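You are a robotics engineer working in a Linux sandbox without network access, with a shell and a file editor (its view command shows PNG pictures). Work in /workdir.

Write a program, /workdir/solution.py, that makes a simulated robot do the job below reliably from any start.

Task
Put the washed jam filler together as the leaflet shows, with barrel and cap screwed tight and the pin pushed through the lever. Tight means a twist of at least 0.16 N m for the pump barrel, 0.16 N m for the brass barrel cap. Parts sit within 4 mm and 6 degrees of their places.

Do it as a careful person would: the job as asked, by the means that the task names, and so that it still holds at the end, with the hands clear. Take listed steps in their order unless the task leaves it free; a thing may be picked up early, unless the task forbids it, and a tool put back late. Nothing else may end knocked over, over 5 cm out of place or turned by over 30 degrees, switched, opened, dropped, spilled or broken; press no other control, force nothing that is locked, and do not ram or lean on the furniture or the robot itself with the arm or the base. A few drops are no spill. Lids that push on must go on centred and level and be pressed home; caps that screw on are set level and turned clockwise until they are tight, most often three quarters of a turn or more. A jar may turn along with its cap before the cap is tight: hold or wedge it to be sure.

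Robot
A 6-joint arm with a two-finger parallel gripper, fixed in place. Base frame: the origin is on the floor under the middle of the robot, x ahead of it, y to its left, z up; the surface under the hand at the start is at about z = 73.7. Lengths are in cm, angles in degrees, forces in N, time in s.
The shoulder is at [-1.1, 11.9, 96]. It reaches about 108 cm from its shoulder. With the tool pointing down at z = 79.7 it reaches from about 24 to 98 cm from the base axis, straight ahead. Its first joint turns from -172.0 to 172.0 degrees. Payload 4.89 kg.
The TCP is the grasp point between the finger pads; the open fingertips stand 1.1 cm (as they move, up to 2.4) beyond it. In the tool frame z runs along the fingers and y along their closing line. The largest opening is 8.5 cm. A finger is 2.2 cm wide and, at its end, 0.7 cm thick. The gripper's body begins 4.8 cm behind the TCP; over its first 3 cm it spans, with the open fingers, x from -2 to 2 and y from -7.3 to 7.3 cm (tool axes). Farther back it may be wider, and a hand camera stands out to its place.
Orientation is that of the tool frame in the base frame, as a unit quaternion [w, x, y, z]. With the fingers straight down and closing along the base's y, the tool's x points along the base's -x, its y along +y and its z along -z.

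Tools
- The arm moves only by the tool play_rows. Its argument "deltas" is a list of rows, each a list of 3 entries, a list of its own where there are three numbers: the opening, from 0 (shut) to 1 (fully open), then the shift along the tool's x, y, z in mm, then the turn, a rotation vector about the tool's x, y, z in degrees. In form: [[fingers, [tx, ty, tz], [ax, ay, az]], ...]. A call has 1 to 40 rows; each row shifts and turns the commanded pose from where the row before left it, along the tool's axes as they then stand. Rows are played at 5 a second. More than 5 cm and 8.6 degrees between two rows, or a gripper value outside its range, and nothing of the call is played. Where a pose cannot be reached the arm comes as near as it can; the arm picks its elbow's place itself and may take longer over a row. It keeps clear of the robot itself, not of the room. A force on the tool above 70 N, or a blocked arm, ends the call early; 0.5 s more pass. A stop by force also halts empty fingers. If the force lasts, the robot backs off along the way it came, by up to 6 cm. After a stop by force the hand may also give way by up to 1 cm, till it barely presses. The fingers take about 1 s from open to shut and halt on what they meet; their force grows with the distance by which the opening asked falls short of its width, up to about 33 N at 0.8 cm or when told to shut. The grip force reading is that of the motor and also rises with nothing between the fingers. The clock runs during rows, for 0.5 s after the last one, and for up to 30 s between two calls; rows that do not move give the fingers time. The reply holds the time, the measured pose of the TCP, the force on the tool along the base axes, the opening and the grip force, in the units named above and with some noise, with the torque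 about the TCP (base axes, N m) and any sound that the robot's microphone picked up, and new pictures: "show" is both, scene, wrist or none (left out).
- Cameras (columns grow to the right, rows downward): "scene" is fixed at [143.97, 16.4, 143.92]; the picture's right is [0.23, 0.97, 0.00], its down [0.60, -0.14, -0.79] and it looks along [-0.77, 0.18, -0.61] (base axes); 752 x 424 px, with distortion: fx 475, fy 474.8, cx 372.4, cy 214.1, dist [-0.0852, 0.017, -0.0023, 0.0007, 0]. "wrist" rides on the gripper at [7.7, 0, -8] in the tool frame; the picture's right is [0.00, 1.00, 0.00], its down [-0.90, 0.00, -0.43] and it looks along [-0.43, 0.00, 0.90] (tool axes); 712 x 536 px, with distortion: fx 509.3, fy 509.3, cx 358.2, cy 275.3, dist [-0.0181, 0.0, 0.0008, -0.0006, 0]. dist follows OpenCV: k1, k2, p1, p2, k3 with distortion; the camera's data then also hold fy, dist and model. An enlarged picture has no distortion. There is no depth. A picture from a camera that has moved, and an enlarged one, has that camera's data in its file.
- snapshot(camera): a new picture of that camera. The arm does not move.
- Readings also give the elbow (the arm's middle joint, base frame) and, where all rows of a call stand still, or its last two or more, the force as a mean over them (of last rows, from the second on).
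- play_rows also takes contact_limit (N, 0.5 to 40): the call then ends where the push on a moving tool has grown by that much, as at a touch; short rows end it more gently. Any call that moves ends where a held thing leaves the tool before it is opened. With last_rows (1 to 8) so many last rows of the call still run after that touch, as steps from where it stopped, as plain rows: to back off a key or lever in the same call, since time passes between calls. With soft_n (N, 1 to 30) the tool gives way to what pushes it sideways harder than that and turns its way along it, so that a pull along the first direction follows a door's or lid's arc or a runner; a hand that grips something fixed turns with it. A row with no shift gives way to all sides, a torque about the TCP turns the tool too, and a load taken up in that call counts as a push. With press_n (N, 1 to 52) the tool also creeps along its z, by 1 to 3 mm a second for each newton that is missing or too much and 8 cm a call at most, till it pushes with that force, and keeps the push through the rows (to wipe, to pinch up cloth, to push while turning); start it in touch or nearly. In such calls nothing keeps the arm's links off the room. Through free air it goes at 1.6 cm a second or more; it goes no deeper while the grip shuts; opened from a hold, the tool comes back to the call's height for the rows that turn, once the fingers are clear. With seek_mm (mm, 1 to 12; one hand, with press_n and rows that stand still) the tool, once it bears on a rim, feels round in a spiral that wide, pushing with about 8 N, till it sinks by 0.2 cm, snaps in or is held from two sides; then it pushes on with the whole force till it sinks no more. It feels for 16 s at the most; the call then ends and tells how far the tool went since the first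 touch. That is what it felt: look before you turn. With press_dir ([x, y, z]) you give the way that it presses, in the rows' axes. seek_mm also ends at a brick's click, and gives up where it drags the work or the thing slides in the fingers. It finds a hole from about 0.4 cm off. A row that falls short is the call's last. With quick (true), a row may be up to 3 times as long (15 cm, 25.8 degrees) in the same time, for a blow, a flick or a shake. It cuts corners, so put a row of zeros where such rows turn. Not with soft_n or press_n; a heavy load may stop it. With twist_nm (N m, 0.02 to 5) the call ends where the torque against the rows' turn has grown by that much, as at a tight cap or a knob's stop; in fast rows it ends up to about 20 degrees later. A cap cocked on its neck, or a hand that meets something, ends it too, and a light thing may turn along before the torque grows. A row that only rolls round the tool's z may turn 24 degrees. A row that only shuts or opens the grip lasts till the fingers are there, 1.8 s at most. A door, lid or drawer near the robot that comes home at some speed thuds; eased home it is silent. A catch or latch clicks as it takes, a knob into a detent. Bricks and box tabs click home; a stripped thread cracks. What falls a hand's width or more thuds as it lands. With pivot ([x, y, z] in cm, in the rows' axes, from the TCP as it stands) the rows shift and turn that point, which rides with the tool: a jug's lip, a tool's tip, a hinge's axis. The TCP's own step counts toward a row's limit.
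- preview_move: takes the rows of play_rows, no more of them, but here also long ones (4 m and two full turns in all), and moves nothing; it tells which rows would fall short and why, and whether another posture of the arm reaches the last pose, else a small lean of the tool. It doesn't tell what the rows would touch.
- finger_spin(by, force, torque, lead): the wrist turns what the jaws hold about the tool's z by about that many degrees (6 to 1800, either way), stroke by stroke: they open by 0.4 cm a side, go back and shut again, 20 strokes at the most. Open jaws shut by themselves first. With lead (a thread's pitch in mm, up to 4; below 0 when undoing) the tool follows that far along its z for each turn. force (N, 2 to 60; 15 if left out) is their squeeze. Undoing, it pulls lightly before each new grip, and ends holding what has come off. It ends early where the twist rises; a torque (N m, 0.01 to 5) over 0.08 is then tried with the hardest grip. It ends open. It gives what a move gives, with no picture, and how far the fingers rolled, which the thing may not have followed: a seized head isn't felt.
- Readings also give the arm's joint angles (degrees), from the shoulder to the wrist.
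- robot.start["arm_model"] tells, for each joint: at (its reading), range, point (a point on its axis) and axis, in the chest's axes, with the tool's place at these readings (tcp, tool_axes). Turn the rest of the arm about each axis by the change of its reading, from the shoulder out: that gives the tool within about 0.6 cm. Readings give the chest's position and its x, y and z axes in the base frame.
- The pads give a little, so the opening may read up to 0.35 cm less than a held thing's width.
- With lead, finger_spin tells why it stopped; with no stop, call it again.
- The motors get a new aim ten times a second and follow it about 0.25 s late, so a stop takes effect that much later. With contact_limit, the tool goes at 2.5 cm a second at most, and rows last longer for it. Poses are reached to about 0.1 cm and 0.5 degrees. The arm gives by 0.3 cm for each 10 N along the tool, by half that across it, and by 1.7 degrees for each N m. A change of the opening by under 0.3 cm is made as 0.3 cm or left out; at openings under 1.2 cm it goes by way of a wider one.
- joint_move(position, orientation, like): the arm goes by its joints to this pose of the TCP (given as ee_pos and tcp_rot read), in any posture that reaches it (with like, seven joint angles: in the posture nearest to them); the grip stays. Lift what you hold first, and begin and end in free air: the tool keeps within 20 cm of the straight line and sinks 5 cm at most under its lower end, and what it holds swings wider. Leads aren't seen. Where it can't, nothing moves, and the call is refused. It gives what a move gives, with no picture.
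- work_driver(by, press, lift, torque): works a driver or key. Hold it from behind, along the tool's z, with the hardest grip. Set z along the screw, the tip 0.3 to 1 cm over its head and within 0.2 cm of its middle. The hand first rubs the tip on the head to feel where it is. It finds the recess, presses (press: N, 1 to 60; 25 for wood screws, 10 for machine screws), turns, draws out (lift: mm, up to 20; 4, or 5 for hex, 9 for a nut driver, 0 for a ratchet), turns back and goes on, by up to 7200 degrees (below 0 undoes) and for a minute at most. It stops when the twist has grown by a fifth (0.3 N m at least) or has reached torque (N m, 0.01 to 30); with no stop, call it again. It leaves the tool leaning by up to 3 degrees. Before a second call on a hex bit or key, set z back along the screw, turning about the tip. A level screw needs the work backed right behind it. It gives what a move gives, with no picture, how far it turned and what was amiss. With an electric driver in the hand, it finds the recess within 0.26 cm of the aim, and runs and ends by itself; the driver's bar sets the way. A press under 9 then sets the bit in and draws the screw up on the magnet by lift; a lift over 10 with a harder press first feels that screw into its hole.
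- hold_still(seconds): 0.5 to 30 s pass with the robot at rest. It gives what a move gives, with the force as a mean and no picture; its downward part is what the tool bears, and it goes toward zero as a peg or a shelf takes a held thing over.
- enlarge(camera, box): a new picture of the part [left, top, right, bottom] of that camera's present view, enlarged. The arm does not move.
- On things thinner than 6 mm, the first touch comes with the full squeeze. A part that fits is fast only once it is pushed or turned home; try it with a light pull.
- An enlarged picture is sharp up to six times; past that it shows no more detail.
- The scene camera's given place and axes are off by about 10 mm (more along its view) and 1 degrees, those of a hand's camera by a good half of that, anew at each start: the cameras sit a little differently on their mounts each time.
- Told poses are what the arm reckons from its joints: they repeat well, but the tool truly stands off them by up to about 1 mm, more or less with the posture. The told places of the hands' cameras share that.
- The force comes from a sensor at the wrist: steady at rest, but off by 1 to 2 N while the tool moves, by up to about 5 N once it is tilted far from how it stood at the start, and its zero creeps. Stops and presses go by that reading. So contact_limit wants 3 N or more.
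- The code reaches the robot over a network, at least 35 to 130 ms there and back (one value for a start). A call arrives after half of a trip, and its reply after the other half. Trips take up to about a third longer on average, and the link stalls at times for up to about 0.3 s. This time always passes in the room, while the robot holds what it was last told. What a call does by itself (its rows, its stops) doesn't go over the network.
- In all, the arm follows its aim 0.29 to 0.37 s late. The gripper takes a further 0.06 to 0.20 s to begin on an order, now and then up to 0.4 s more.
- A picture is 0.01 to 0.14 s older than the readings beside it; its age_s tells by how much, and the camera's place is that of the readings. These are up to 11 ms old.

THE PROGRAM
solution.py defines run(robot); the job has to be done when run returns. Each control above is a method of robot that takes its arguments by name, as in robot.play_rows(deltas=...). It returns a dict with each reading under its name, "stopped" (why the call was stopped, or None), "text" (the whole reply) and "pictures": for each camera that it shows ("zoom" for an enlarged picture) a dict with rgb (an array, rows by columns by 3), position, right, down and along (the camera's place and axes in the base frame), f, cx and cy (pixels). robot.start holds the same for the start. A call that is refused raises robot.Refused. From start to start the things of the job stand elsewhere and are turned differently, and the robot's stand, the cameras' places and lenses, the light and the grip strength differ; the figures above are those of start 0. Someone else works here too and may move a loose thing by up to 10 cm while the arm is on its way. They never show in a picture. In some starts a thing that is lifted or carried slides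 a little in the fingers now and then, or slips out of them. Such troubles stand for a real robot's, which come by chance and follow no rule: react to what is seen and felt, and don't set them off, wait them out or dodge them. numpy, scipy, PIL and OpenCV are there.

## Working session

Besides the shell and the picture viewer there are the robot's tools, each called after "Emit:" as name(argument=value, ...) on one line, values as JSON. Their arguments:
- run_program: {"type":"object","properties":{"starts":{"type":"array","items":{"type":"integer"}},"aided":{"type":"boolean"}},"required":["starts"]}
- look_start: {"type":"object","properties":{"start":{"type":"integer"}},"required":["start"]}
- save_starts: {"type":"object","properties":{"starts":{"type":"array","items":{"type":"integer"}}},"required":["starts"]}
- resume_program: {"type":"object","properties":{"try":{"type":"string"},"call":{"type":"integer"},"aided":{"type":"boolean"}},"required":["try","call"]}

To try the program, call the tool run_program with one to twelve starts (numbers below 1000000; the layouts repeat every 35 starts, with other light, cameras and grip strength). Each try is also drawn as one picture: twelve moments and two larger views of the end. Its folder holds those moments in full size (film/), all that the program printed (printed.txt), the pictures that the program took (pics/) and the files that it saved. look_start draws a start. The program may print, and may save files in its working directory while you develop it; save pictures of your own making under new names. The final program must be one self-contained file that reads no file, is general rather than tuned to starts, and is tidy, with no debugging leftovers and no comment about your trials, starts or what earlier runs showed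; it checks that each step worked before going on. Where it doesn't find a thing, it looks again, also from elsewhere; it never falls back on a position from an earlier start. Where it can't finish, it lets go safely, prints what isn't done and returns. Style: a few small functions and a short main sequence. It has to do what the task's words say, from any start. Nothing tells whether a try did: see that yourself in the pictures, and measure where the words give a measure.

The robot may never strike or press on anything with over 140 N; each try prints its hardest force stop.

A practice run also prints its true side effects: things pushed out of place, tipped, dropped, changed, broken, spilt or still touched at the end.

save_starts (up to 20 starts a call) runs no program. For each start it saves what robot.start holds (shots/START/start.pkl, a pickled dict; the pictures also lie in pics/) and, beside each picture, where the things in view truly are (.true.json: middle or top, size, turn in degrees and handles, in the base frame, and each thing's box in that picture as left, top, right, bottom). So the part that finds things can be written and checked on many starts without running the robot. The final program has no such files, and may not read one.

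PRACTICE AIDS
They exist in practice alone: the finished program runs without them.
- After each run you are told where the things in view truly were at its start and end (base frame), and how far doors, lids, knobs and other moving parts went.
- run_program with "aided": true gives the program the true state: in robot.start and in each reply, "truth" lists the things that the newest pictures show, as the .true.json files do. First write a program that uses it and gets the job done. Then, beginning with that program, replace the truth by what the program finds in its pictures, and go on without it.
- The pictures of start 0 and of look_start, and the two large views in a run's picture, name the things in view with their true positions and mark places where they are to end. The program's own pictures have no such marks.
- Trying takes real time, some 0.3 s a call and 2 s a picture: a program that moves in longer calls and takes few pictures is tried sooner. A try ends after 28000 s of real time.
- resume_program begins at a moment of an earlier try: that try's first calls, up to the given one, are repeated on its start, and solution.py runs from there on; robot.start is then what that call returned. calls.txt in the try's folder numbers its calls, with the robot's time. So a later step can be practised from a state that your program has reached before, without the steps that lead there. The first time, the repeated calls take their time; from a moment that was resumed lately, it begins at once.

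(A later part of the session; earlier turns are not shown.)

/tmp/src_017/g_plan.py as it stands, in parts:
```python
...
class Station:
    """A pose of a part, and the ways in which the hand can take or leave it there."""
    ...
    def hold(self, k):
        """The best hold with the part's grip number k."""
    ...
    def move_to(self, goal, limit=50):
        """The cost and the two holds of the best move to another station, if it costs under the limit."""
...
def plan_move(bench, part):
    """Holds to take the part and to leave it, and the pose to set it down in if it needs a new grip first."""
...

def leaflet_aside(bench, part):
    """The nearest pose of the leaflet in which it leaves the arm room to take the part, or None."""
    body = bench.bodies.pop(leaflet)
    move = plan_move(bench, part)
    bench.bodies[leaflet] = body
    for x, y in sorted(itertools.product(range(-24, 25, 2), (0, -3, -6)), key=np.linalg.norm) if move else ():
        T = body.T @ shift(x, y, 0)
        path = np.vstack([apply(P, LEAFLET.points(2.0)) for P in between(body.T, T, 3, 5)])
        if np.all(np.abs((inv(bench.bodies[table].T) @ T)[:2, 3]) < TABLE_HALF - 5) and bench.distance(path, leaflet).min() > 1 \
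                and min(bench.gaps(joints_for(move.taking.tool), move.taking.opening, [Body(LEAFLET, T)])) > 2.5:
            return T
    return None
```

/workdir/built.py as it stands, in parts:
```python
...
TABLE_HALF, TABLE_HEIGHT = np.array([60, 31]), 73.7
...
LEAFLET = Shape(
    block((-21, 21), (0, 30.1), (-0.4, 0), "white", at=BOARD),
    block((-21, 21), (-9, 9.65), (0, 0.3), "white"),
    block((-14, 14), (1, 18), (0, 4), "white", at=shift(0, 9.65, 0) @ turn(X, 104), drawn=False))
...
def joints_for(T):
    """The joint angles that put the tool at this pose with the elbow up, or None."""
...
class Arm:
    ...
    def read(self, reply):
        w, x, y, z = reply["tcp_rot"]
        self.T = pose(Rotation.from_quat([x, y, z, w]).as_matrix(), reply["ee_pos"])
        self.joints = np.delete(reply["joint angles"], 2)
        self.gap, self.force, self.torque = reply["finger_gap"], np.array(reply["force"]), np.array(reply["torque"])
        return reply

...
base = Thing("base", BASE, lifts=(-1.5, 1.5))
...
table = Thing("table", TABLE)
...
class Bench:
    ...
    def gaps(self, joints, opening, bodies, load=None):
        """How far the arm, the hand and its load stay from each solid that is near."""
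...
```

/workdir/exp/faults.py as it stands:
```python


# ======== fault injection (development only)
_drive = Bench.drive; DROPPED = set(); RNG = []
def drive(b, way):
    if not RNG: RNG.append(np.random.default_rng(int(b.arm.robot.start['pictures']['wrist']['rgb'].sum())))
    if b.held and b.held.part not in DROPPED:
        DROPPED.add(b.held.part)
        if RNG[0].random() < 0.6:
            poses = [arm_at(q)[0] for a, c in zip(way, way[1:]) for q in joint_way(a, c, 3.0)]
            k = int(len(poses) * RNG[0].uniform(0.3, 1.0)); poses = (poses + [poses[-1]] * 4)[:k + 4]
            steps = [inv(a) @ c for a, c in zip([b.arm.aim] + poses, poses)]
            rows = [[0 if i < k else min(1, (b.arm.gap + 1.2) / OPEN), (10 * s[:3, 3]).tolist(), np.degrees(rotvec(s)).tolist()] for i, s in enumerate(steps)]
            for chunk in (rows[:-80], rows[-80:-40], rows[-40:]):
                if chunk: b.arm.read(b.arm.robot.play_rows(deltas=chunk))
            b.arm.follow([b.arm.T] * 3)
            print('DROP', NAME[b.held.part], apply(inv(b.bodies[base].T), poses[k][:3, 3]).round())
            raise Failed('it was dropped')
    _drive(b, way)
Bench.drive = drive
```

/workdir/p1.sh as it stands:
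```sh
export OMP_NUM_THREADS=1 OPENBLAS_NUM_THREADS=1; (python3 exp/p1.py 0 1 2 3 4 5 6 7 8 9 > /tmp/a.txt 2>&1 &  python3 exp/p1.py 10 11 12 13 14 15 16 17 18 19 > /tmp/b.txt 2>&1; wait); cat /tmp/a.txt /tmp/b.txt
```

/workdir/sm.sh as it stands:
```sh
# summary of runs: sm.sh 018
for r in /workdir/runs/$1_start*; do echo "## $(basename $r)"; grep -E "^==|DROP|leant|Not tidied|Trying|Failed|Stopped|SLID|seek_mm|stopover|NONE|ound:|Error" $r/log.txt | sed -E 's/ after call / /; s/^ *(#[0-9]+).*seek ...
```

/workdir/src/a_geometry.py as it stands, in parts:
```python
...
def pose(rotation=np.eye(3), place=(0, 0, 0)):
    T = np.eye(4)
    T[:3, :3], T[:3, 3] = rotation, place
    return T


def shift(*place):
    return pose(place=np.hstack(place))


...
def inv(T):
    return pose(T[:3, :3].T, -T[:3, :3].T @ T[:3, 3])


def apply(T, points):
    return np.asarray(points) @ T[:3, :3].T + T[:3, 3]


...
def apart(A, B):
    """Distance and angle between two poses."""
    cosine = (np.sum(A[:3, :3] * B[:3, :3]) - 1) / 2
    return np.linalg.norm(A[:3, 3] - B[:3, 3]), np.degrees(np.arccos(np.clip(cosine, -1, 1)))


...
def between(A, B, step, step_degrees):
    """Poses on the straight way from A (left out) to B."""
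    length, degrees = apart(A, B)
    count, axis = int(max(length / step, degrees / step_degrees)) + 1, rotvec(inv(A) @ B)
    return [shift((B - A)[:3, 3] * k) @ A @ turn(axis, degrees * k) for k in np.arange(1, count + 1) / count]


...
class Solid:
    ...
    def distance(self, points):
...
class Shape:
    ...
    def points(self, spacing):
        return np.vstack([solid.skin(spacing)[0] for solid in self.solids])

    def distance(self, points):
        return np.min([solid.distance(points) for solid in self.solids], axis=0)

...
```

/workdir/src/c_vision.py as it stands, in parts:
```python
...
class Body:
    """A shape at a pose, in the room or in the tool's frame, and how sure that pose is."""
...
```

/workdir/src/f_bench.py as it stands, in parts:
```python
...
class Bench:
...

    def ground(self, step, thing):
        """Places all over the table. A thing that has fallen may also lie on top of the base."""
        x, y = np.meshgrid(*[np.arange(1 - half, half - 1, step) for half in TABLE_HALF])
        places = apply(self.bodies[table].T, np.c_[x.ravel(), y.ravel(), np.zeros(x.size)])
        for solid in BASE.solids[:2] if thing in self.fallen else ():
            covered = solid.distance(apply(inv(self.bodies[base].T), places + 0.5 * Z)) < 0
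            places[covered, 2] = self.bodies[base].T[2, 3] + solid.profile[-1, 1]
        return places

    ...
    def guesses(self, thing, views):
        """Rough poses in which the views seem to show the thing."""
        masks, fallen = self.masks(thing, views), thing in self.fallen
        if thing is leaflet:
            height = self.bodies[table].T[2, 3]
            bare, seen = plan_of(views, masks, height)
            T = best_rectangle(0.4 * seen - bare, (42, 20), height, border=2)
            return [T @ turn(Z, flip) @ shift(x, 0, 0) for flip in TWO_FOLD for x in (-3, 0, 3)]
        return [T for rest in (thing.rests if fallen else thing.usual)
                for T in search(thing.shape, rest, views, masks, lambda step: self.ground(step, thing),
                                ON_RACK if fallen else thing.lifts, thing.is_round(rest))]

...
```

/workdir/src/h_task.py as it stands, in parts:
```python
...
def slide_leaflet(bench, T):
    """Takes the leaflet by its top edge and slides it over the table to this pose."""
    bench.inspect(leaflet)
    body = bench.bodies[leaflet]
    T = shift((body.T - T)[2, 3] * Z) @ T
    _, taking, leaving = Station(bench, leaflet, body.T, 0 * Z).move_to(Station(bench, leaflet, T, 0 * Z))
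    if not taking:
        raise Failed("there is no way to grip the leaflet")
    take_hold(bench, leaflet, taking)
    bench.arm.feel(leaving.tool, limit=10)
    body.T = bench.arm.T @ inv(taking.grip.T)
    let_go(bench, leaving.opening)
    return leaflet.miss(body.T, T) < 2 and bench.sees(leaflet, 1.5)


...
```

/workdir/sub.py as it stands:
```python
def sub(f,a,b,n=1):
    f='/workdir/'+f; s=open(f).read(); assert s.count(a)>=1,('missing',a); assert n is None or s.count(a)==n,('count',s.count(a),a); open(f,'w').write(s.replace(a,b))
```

```bash
cd /workdir && python3 - <<'E'
from sub import sub
sub('src/f_bench.py','def ground(self, step, thing):','def ground(self, step, on_base=False):')
sub('src/f_bench.py','"""Places all over the table. A thing that has fallen may also lie on top of the base."""','"""Places all over the table and, if asked for, on top of the base."""')
sub('src/f_bench.py','BASE.solids[:2] if thing in self.fallen else ()','BASE.solids[:2] if on_base else ()')
sub('src/f_bench.py','self.ground(step, thing)','self.ground(step, fallen)')
E
./build.sh exp/debug.py exp/faults.py && time sh p1.sh
```

```text
1763 solution.py

 0: 
 1: cap 1s c2.1 t24 c1.8 t24 STOP  | 
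 2: 
 3: nozzle 2s c3.3 t10 c1.0 t0   | pin 4s c3.7 t40 c0.8 t0 STOP  | 
 4: 
 5: lever 2s c4.0 t16 c0.9 t0   | pin 9s c3.0 t42 c3.6 t46  LEAF[22. -6.] cinf | 
 6: 
 7: 
 8: pin 7s c2.5 t42 c2.5 t42 STOP LEAF[12. -6.] c5.2 | 
 9: 
 10: 
 11: pin 6s c2.3 t30 c0.9 t0 STOP  | 
 12: lever 1s c1.7 t28 c1.5 t28 STOP flatFalse  | pin 6s c2.4 t20 c0.9 t0 STOP  | 
 13: 
 14: nozzle 4s c2.7 t17 c1.5 t14   | lever 1s c3.8 t21 c1.3 t14  LEAF[ 2. -3.] c4.0 | pin 2s c5.3 t40 c1.8 t28   | 
 15: 
 16: nozzle 3s c3.7 t20 c1.2 t0   | 
 17: pin 3s c2.9 t30 c1.8 t28   | 
 18: lever 1s c0.7 t0 c0.2 t0 STOP flatTrue  | 
 19: lever 0s c2.8 t29 c1.7 t28   | pin 8s c3.5 t30 c0.8 t0 STOP  | 
real	1m9.700s
user	2m8.030s
sys	0m0.418s
```

```bash
cd /workdir && python3 - <<'E'
from sub import sub
s=open('src/g_plan.py').read()
a=s.index('def leaflet_aside')
s=s[:a]+'''def leaflet_holds(bench, T):
    """Holds to take the leaflet and to leave it at this pose."""
    return Station(bench, leaflet, bench.bodies[leaflet].T, 0 * Z).move_to(Station(bench, leaflet, T, 0 * Z))[1:]


def leaflet_aside(bench, part):
    """A near pose of the leaflet in which it leaves the arm more room to move the part, or None."""
    body = bench.bodies.pop(leaflet)
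    move = plan_move(bench, part)
    bench.bodies[leaflet] = body

    def cost(T):
        holds = [move.taking] + [move.leaving] * (move.stopover is None)
        room = min(min(bench.gaps(joints_for(hold.tool), hold.opening, [Body(LEAFLET, T)])) for hold in holds)
        return apart(T, body.T)[0] - 8 * room

    poses = [body.T @ shift(x, y, 0) for x in range(-24, 25, 2) for y in (0, -3, -6, -9)] if move else []
    for T in itertools.takewhile(lambda T: apart(T, body.T)[0] > 1, sorted(poses, key=cost)):
        path = np.vstack([apply(P, LEAFLET.points(2.0)) for P in between(body.T, T, 3, 5)])
        on_table = np.all(np.abs((inv(bench.bodies[table].T) @ T)[:2, 3]) < TABLE_HALF - 5)
        if on_table and bench.distance(path, leaflet).min() > 1 and all(leaflet_holds(bench, T)):
            return T
    return None
'''
open('src/g_plan.py','w').write(s)
sub('src/h_task.py','_, taking, leaving = Station(bench, leaflet, body.T, 0 * Z).move_to(Station(bench, leaflet, T, 0 * Z))','taking, leaving = leaflet_holds(bench, T)')
E
./build.sh exp/debug.py exp/faults.py && python3 exp/p1.py 5 8 14
```

```text
1774 solution.py

 5: lever 2s c4.0 t16 c0.9 t0   | pin 8s c3.0 t42 c3.6 t46  LEAF[24. -3.] c4.2 | 
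 8: pin 7s c2.5 t42 c2.5 t42 STOP LEAF[12. -6.] c5.2 | 
 14: nozzle 4s c2.7 t17 c1.5 t14   | lever 1s c3.8 t21 c1.3 t14  LEAF[ 2. -3.] c4.0 | pin 2s c5.3 t40 c1.8 t28   | 
```

Emit:
run_program(starts=[6,7,9,10,11,13,15,17], aided=true)

```text
start 6: the program ran to its end; ended at 466 s after 200 calls; force stops 0; side effects: none; picture: runs/019_start6/film.png
truly, at the start (base frame, cm): jam filler base middle [62.1, 36.5, 83.3], turned 131.0 degrees; black drip pan middle [39.9, 45.1, 75.0], turned 41.0 degrees; filling nozzle middle [84.9, 10.1, 75.9], turned 151.0 degrees; red valve middle [61.5, 51.3, 75.7], turned 112.0 degrees; pump spring middle [47.0, 65.5, 75.9], turned 62.0 degrees; white piston middle [52.6, 55.7, 77.0], turned 114.0 degrees; pump lever middle [74.6, 29.2, 75.1], turned -131.0 degrees; pivot pin middle [87.0, 33.1, 74.9], turned -134.0 degrees; jam hopper middle [48.3, 16.9, 80.1], turned -107.0 degrees; orange hopper lid middle [59.9, -0.7, 75.8], turned -72.0 degrees; pump barrel middle [33.6, 63.4, 76.6], turned 93.0 degrees; brass barrel cap middle [50.5, 42.6, 75.0], turned -138.0 degrees; jam filler leaflet middle [22.6, 38.1, 87.4], turned 136.0 degrees
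truly, at the end (base frame, cm): jam filler base middle [62.1, 36.5, 83.3], turned 131.0 degrees; black drip pan middle [39.5, 49.6, 77.7], turned 47.0 degrees; filling nozzle middle [84.9, 10.1, 75.9], turned 151.0 degrees; red valve middle [61.5, 51.3, 75.7], turned 112.0 degrees; pump spring middle [47.0, 65.5, 75.9], turned 62.0 degrees; white piston middle [52.6, 55.7, 77.0], turned 114.0 degrees; pump lever middle [74.6, 29.2, 75.1], turned -131.0 degrees; pivot pin middle [87.0, 33.1, 74.9], turned -134.0 degrees; jam hopper middle [48.3, 16.9, 80.1], turned -107.0 degrees; orange hopper lid middle [59.9, -0.7, 75.8], turned -72.0 degrees; pump barrel middle [33.6, 63.4, 76.6], turned 93.0 degrees; brass barrel cap middle [50.5, 42.6, 75.0], turned -138.0 degrees; jam filler leaflet middle [22.6, 38.1, 87.4], turned 136.0 degrees
Stopped: the drip pan is no longer where it was. Not fitted: drip pan, nozzle, valve, spring, barrel, piston, cap, lever, pin, hopper, lid.

start 7: the program ran to its end; ended at 1205 s after 668 calls; force stops 0; side effects: jf valve on the floor; picture: runs/019_start7/film.png
truly, at the start (base frame, cm): jam filler base middle [22.6, 80.4, 82.9], turned 170.0 degrees; black drip pan middle [-15.0, 75.1, 74.7], turned -81.0 degrees; filling nozzle middle [40.5, 86.1, 74.9], turned 128.0 degrees; red valve middle [9.1, 93.5, 75.4], turned -141.0 degrees; pump spring middle [-1.0, 71.8, 75.6], turned 146.0 degrees; white piston middle [-13.9, 83.9, 76.6], turned -148.0 degrees; pump lever middle [57.2, 76.4, 75.3], turned 50.0 degrees; pivot pin middle [39.5, 73.8, 74.6], turned -29.0 degrees; jam hopper middle [38.8, 51.0, 79.8], turned 149.0 degrees; orange hopper lid middle [59.6, 59.8, 75.4], turned 55.0 degrees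; pump barrel middle [22.6, 56.3, 76.2], turned 53.0 degrees; brass barrel cap middle [7.0, 75.2, 74.6], turned -10.0 degrees; jam filler leaflet middle [-7.8, 53.7, 87.1], turned 170.0 degrees; green hopper stand middle [40.0, 64.5, 74.5], turned 175.0 degrees
truly, at the end (base frame, cm): jam filler base middle [22.6, 80.4, 82.9], turned 170.0 degrees; black drip pan middle [22.4, 90.2, 75.9], turned -10.0 degrees; filling nozzle middle [22.0, 88.6, 78.2], turned 171.0 degrees; pump spring middle [-1.0, 71.8, 75.6], turned 146.0 degrees; white piston middle [-13.9, 83.9, 76.6], turned -148.0 degrees; pump lever middle [57.2, 76.4, 75.3], turned 50.0 degrees; pivot pin middle [39.5, 73.8, 74.6], turned -29.0 degrees; jam hopper middle [38.8, 51.0, 79.8], turned 149.0 degrees; orange hopper lid middle [59.6, 59.8, 75.4], turned 55.0 degrees; pump barrel middle [22.6, 56.3, 76.2], turned 53.0 degrees; brass barrel cap middle [7.0, 75.2, 74.6], turned -10.0 degrees; green drying rack middle [51.4, 79.9, 75.1], turned 177.0 degrees; green hopper stand middle [40.0, 64.5, 74.5], turned 175.0 degrees
Stopped: the valve was not found. Not fitted: valve, spring, barrel, piston, cap, lever, pin, hopper, lid.

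start 9: the program ran to its end; ended at 1260 s after 507 calls; force stops 0; side effects: none; picture: runs/019_start9/film.png
truly, at the start (base frame, cm): jam filler base middle [21.5, 77.7, 83.3], turned 178.0 degrees; black drip pan middle [-18.9, 81.4, 75.0], turned 70.0 degrees; filling nozzle middle [38.4, 83.6, 75.8], turned 118.0 degrees; red valve middle [6.9, 84.2, 75.7], turned 88.0 degrees; pump spring middle [-2.0, 86.4, 75.9], turned -85.0 degrees; white piston middle [4.2, 66.2, 77.0], turned -115.0 degrees; pump lever middle [50.3, 79.5, 75.1], turned -167.0 degrees; pivot pin middle [48.0, 84.5, 75.5], turned 82.0 degrees; jam hopper middle [37.3, 69.1, 80.6], turned -179.0 degrees; orange hopper lid middle [56.7, 61.1, 75.8], turned -121.0 degrees; pump barrel middle [5.2, 77.0, 76.6], turned 120.0 degrees; brass barrel cap middle [-4.9, 73.3, 75.0], turned 119.0 degrees
truly, at the end (base frame, cm): jam filler base middle [21.5, 77.7, 83.3], turned 178.0 degrees; black drip pan middle [19.9, 87.5, 76.4], turned -2.0 degrees; filling nozzle middle [19.9, 85.9, 78.6], turned 178.0 degrees; white piston middle [19.5, 77.5, 87.8], turned -120.0 degrees; pump lever middle [50.3, 79.5, 75.1], turned -167.0 degrees; pivot pin middle [48.0, 84.5, 75.5], turned 82.0 degrees; jam hopper middle [37.3, 69.1, 80.6], turned -179.0 degrees; orange hopper lid middle [56.7, 61.1, 75.8], turned -121.0 degrees; pump barrel middle [19.5, 77.5, 83.7], turned 109.0 degrees; brass barrel cap middle [-4.9, 73.3, 75.0], turned 119.0 degrees; green drying rack middle [45.0, 88.2, 75.4], turned -170.0 degrees; green hopper stand middle [37.3, 69.1, 74.8], turned -179.0 degrees
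Stopped: the arm did not arrive (None). Not fitted: piston, cap, lever, pin, hopper, lid.

start 10: the program ran to its end; ended at 1009 s after 483 calls; force stops 0; side effects: none; picture: runs/019_start10/film.png
truly, at the start (base frame, cm): jam filler base middle [59.1, 51.7, 82.2], turned -41.0 degrees; black drip pan middle [35.0, 57.7, 73.9], turned 50.0 degrees; filling nozzle middle [80.4, 47.0, 74.2], turned 56.0 degrees; red valve middle [38.7, 50.9, 74.6], turned 3.0 degrees; pump spring middle [47.0, 73.3, 74.8], turned -41.0 degrees; white piston middle [24.5, 54.6, 75.8], turned -162.0 degrees; pump lever middle [96.0, 22.0, 74.0], turned 23.0 degrees; pivot pin middle [75.7, 24.5, 73.8], turned 12.0 degrees; jam hopper middle [45.0, 23.7, 79.0], turned 83.0 degrees; orange hopper lid middle [73.7, 8.4, 74.7], turned 112.0 degrees; pump barrel middle [34.9, 75.4, 75.5], turned 60.0 degrees; brass barrel cap middle [43.3, 63.3, 73.9], turned -12.0 degrees; green hopper stand middle [52.4, 22.3, 73.7], turned 115.0 degrees
truly, at the end (base frame, cm): jam filler base middle [59.1, 51.7, 82.2], turned -41.0 degrees; black drip pan middle [54.1, 43.1, 75.1], turned -42.0 degrees; filling nozzle middle [52.9, 42.0, 76.2], turned -37.0 degrees; red valve middle [38.7, 50.9, 74.6], turned 3.0 degrees; pump spring middle [47.0, 73.3, 74.8], turned -41.0 degrees; white piston middle [24.5, 54.6, 75.8], turned -162.0 degrees; pump lever middle [96.0, 22.0, 74.0], turned 23.0 degrees; pivot pin middle [75.7, 24.5, 73.8], turned 12.0 degrees; jam hopper middle [45.0, 23.7, 79.0], turned 83.0 degrees; orange hopper lid middle [73.7, 8.4, 74.7], turned 112.0 degrees; pump barrel middle [34.9, 75.4, 75.5], turned 60.0 degrees; brass barrel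 cap middle [43.3, 63.3, 73.9], turned -12.0 degrees
Stopped: there is no way to grip the nozzle. Not fitted: nozzle, valve, spring, barrel, piston, cap, lever, pin, hopper, lid.

start 11: the program ran to its end; ended at 1749 s after 732 calls; force stops 0; side effects: none; picture: runs/019_start11/film.png
truly, at the start (base frame, cm): jam filler base middle [23.7, 65.2, 83.0], turned -178.0 degrees; black drip pan middle [8.3, 60.7, 74.8], turned 56.0 degrees; filling nozzle middle [35.2, 67.5, 75.0], turned 174.0 degrees; red valve middle [0.8, 73.2, 75.5], turned 78.0 degrees; pump spring middle [7.7, 74.1, 75.7], turned -176.0 degrees; white piston middle [-3.4, 61.4, 76.7], turned 107.0 degrees; pump lever middle [56.3, 63.9, 74.8], turned 5.0 degrees; pivot pin middle [48.9, 82.9, 74.7], turned -74.0 degrees; jam hopper middle [35.6, 37.0, 79.9], turned -67.0 degrees; orange hopper lid middle [61.7, 39.9, 75.5], turned 161.0 degrees; pump barrel middle [-12.8, 51.9, 76.3], turned 133.0 degrees; brass barrel cap middle [-15.4, 76.1, 74.7], turned 6.0 degrees; jam filler leaflet middle [-5.2, 35.4, 87.1], turned 178.0 degrees; green hopper stand middle [41.6, 54.6, 74.6], turned -178.0 degrees
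truly, at the end (base frame, cm): jam filler base middle [23.7, 65.2, 83.0], turned -178.0 degrees; black drip pan middle [21.3, 74.8, 76.0], turned 3.0 degrees; filling nozzle middle [21.3, 73.2, 78.3], turned -177.0 degrees; white piston middle [21.7, 64.8, 87.5], turned 52.0 degrees; pump lever middle [21.9, 64.9, 90.9], turned -178.0 degrees; pivot pin middle [29.1, 66.0, 90.9], turned 0.0 degrees; jam hopper middle [25.8, 43.6, 78.1], turned 16.0 degrees; orange hopper lid middle [61.7, 39.9, 75.5], turned 161.0 degrees; pump barrel middle [21.7, 64.8, 83.4], turned -65.0 degrees; brass barrel cap middle [21.7, 64.8, 86.7], turned -28.0 degrees; jam filler leaflet middle [-5.6, 35.0, 87.1], turned 178.0 degrees
Stopped: the fingers missed the hopper. Not fitted: hopper, lid.

start 13: the program ran to its end; ended at 797 s after 336 calls; force stops 0; side effects: none; picture: runs/019_start13/film.png
truly, at the start (base frame, cm): jam filler base middle [69.2, 33.6, 83.0], turned 133.0 degrees; black drip pan middle [57.6, 53.6, 74.7], turned -144.0 degrees; filling nozzle middle [75.2, 16.7, 75.0], turned 3.0 degrees; red valve middle [80.7, 47.7, 75.4], turned -2.0 degrees; pump spring middle [57.1, 44.7, 75.6], turned 52.0 degrees; white piston middle [55.3, 63.9, 76.7], turned 62.0 degrees; pump lever middle [102.7, 15.3, 75.1], turned -5.0 degrees; pivot pin middle [95.1, 3.9, 74.6], turned 86.0 degrees; jam hopper middle [66.4, -0.8, 79.8], turned -121.0 degrees; orange hopper lid middle [85.9, -4.2, 75.5], turned -149.0 degrees; pump barrel middle [41.0, 65.2, 76.3], turned 10.0 degrees; brass barrel cap middle [51.2, 38.1, 74.7], turned 134.0 degrees; jam filler leaflet middle [26.9, 35.2, 87.1], turned 141.0 degrees
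truly, at the end (base frame, cm): jam filler base middle [69.2, 33.6, 83.0], turned 133.0 degrees; black drip pan middle [74.9, 41.6, 75.9], turned -47.0 degrees; filling nozzle middle [73.7, 40.5, 78.3], turned -42.0 degrees; red valve middle [67.5, 34.8, 81.4], turned -17.0 degrees; pump spring middle [47.2, 43.8, 75.7], turned 122.0 degrees; white piston middle [55.3, 63.9, 76.7], turned 62.0 degrees; pump lever middle [102.7, 15.3, 75.1], turned -5.0 degrees; pivot pin middle [95.1, 3.9, 74.6], turned 86.0 degrees; jam hopper middle [66.4, -0.8, 79.8], turned -121.0 degrees; orange hopper lid middle [85.9, -4.2, 75.5], turned -149.0 degrees; pump barrel middle [41.0, 65.2, 76.3], turned 10.0 degrees; brass barrel cap middle [51.2, 38.1, 74.7], turned 134.0 degrees
Stopped: the spring is no longer where it was. Not fitted: spring, barrel, piston, cap, lever, pin, hopper, lid.

start 15: the program ran to its end; ended at 475 s after 224 calls; force stops 0; side effects: none; picture: runs/019_start15/film.png
truly, at the start (base frame, cm): jam filler base middle [58.7, 33.6, 82.8], turned 141.0 degrees; black drip pan middle [34.0, 55.3, 74.5], turned -157.0 degrees; filling nozzle middle [88.1, 17.4, 75.3], turned 20.0 degrees; red valve middle [55.2, 60.0, 75.2], turned 131.0 degrees; pump spring middle [37.8, 65.0, 75.4], turned 85.0 degrees; white piston middle [38.9, 45.6, 76.5], turned -110.0 degrees; pump lever middle [64.8, -1.2, 74.6], turned -42.0 degrees; pivot pin middle [75.6, 30.9, 74.4], turned -69.0 degrees; jam hopper middle [64.2, 13.6, 80.1], turned 129.0 degrees; orange hopper lid middle [74.0, 3.0, 75.3], turned 133.0 degrees; pump barrel middle [36.8, 36.8, 76.1], turned -30.0 degrees; brass barrel cap middle [47.6, 48.3, 74.5], turned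 78.0 degrees; jam filler leaflet middle [20.1, 34.4, 86.9], turned 132.0 degrees; green hopper stand middle [64.2, 13.6, 74.3], turned 129.0 degrees
truly, at the end (base frame, cm): jam filler base middle [58.7, 33.6, 82.8], turned 141.0 degrees; black drip pan middle [25.8, 62.7, 77.2], turned 47.0 degrees; filling nozzle middle [88.1, 17.4, 75.3], turned 20.0 degrees; red valve middle [55.2, 60.0, 75.2], turned 131.0 degrees; pump spring middle [37.8, 65.0, 75.4], turned 85.0 degrees; white piston middle [38.9, 45.6, 76.5], turned -110.0 degrees; pump lever middle [64.8, -1.2, 74.6], turned -42.0 degrees; pivot pin middle [75.6, 30.9, 74.4], turned -69.0 degrees; jam hopper middle [64.2, 13.6, 80.1], turned 129.0 degrees; orange hopper lid middle [74.0, 3.0, 75.3], turned 133.0 degrees; pump barrel middle [36.8, 36.8, 76.1], turned -30.0 degrees; brass barrel cap middle [47.6, 48.3, 74.5], turned 78.0 degrees; jam filler leaflet middle [20.1, 34.4, 86.9], turned 132.0 degrees
Stopped: the drip pan does not sit well in the fingers. Not fitted: drip pan, nozzle, valve, spring, barrel, piston, cap, lever, pin, hopper, lid.

start 17: the program ran to its end; ended at 1675 s after 660 calls; force stops 0; side effects: none; picture: runs/019_start17/film.png
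truly, at the start (base frame, cm): jam filler base middle [21.9, 67.7, 83.9], turned 173.0 degrees; black drip pan middle [-6.3, 64.8, 75.7], turned -63.0 degrees; filling nozzle middle [39.7, 89.6, 75.9], turned 70.0 degrees; red valve middle [7.5, 72.7, 76.4], turned 73.0 degrees; pump spring middle [1.9, 64.4, 76.6], turned -91.0 degrees; white piston middle [-7.6, 74.7, 77.6], turned -123.0 degrees; pump lever middle [58.4, 77.2, 76.0], turned 4.0 degrees; pivot pin middle [41.7, 50.7, 75.6], turned -122.0 degrees; jam hopper middle [42.9, 60.8, 81.3], turned 168.0 degrees; orange hopper lid middle [61.8, 45.4, 76.4], turned 172.0 degrees; pump barrel middle [1.0, 82.6, 77.2], turned 31.0 degrees; brass barrel cap middle [-17.7, 82.5, 75.6], turned 9.0 degrees
truly, at the end (base frame, cm): jam filler base middle [21.9, 67.7, 83.9], turned 173.0 degrees; black drip pan middle [21.2, 77.6, 76.9], turned -7.0 degrees; filling nozzle middle [21.0, 75.9, 79.2], turned 172.0 degrees; white piston middle [19.5, 67.3, 88.8], turned -157.0 degrees; pump lever middle [58.4, 77.2, 76.0], turned 4.0 degrees; pivot pin middle [41.7, 50.7, 75.6], turned -122.0 degrees; jam hopper middle [42.9, 60.8, 81.3], turned 168.0 degrees; orange hopper lid middle [61.8, 45.4, 76.4], turned 172.0 degrees; pump barrel middle [19.9, 67.6, 84.3], turned -43.0 degrees; brass barrel cap middle [-17.7, 82.6, 75.6], turned 9.0 degrees; green hopper stand middle [42.9, 60.8, 75.5], turned 168.0 degrees; jam filler leaflet middle [-14.1, 45.5, 88.0], turned 179.0 degrees
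Stopped: the piston is no longer where it was. Not fitted: piston, cap, lever, pin, hopper, lid.
```

```bash
cd /workdir && ls && wc -l src/*.py && cat build.sh && ./sm.sh 019
```

```text
__pycache__
build.sh
built.py
d1.sh
exp
lg.sh
mont.py
p1.sh
pics
runs
shots
show.py
sm.sh
solution.py
src
start0
sub.py
tab.py
v
  250 src/a_geometry.py
   93 src/b_models.py
  342 src/c_vision.py
  137 src/d_arm.py
  149 src/e_parts.py
  289 src/f_bench.py
  151 src/g_plan.py
  276 src/h_task.py
 1687 total
cd /workdir && cat src/[a-z]_*.py $@ > solution.py && python3 -m py_compile solution.py && wc -l solution.py
## 019_start10
pan 31|nozzle 50|DROP nozzle [  0. -10.  11.]|2x NONE|Trying again: there is no way to grip the nozzle.|4x nozzle gone.|2x NONE|Trying again: there is no way to grip the nozzle.|2x NONE|Trying again: there is no way to grip the nozzle.|2x NONE|Trying again: there is no way to grip the nozzle.|2x NONE|Trying again: there is no way to grip the nozzle.|Stopped: there is no way to grip the nozzle. Not fitted: nozzle, valve, spring, barrel, piston, cap, lever, pi|
## 019_start11
pan 35|DROP pan [26. -5. 24.]|3x stopover|SLID 0.58 [-0.35 -0.07  0.41] [-0.2  0.4  0.1] 0.4s|nozzle 134|valve 155|#178 LEANT 11|SLID 0.61 [ 0.24 -0.13 -0.27] [-0.2 -4.  -0.2] 0.4s|#191 SEEK the tool went since the first touch: [0.11, 0.31, -0.2]|#194 LEANT 71|spring 195|#196 LEANT 17|SLID 0.76 [-0.14 -0.07  0.1 ] [  0.1 -12.1   0. ] 0.4s|DROP spring [-0. -0. 14.]|spring gone.|2x NONE|Trying again: there is no way to grip the spring.|2x NONE|Trying again: there is no way to grip the spring.|SLID 0.75 [-0.2  -0.08  0.03] [ 0.1 -4.7  0. ] 0.4s|barrel 294|stopover|piston 398|DROP piston [ 2. -0. 25.]|cap 441|DROP cap [14. -9. 16.]|lever 545|pin 565|stopover|DROP pin [18. -8. 15.]|SLID 0.70 [-0.08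 -0.06  0.01] [-0.1  4.3 -0.2] 0.4s|hopper 609|DROP hopper [-6. 15. 23.]|9x fingers missed the hopper.|Stopped: the fingers missed the hopper. Not fitted: hopper, lid.|
## 019_start13
pan 31|SLID 0.59 [0.05 0.03 0.63] [ 0.   1.5 -0.1] 0.4s|nozzle 50|DROP nozzle [-7. -7. 19.]|valve 94|spring 114|SLID 0.79 [-0.1  -0.02  0.03] [-0.1 -5.9 -0. ] 0.3s|DROP spring [ 2. -0. 15.]|stopover|fingers missed the spring.|stopover|spring gone.|2x NONE|Trying again: there is no way to grip the spring.|2x NONE|Trying again: there is no way to grip the spring.|2x spring gone.|2x NONE|Trying again: there is no way to grip the spring.|spring gone.|stopover|spring gone.|Stopped: the spring gone. Not fitted: spring, barrel, piston, cap, lever, pin, hopper, lid.|
## 019_start15
pan 31|SLID 0.71 [-0.11 -0.02 -0.02] [ 0.1  1.4 -0. ] 0.5s|DROP pan [  2. -10.   7.]|stopover|SLID 0.71 [-0.1  -0.04  0.21] [-0.2 -3.6  0. ] 0.4s|8x drip pan does not sit well in the fingers.|Stopped: the drip pan does not sit well in the fingers. Not fitted: drip pan, nozzle, valve, spring, barrel, p|
## 019_start17
pan 31|nozzle 51|stopover|valve 91|DROP valve [ 0.  0. 14.]|stopover|spring 154|DROP spring [ 2.  0. 15.]|barrel 197|stopover|DROP barrel [38. -4.  9.]|stopover|piston 317|DROP piston [ 0.  0. 20.]|stopover|piston gone.|stopover|piston gone.|stopover|3x piston gone.|2x NONE|Trying again: there is no way to grip the piston.|piston gone.|stopover|2x piston gone.|Stopped: the piston gone. Not fitted: piston, cap, lever, pin, hopper, lid.|
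## 019_start6
pan 31|DROP pan [  0. -10.   5.]|2x stopover|SLID 0.77 [-0.23 -0.07  0.35] [-0.3  1.1 -0.3] 0.3s|arm did not arrive (stopped in row 27: the held thing left the tool; the commanded pose is now the measured on|stopover|SLID 0.73 [-0.07 -0.03  0.08] [ 0.  -2.8 -0.7] 0.3s|stopover|drip pan gone.|stopover|drip pan gone.|stopover|drip pan gone.|stopover|drip pan gone.|stopover|drip pan gone.|stopover|drip pan gone.|Stopped: the drip pan gone. Not fitted: drip pan, nozzle, valve, spring, barrel, piston, cap, lever, pin, hopp|
## 019_start7
pan 31|nozzle 51|valve 73|DROP valve [ 0.  0. 14.]|3x valve was not found.|2x NONE|Trying again: there is no way to grip the valve.|2x NONE|Trying again: there is no way to grip the valve.|4x valve was not found.|Stopped: the valve was not found. Not fitted: valve, spring, barrel, piston, cap, lever, pin, hopper, lid.|
## 019_start9
pan 31|nozzle 50|valve 77|DROP valve [ 0.  0. 13.]|SLID 0.65 [ 0.13 -0.03 -0.21] [ 0.  -2.7  0. ] 0.4s|#119 SEEK the tool went since the first touch: [-0.07, -0.13, -0.07]|spring 123|barrel 143|stopover|DROP barrel [22.  1.  8.]|stopover|piston 260|DROP piston [ 0.  0. 25.]|2x NONE|Trying again: there is no way to grip the piston.|piston gone.|2x NONE|Trying again: there is no way to grip the piston.|2x NONE|Trying again: there is no way to grip the piston.|2x piston gone.|2x NONE|Trying again: there is no way to grip the piston.|stopover|piston gone.|arm did not arrive (None).|Stopped: the arm did not arrive (None). Not fitted: piston, cap, lever, pin, hopper, lid.|
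```

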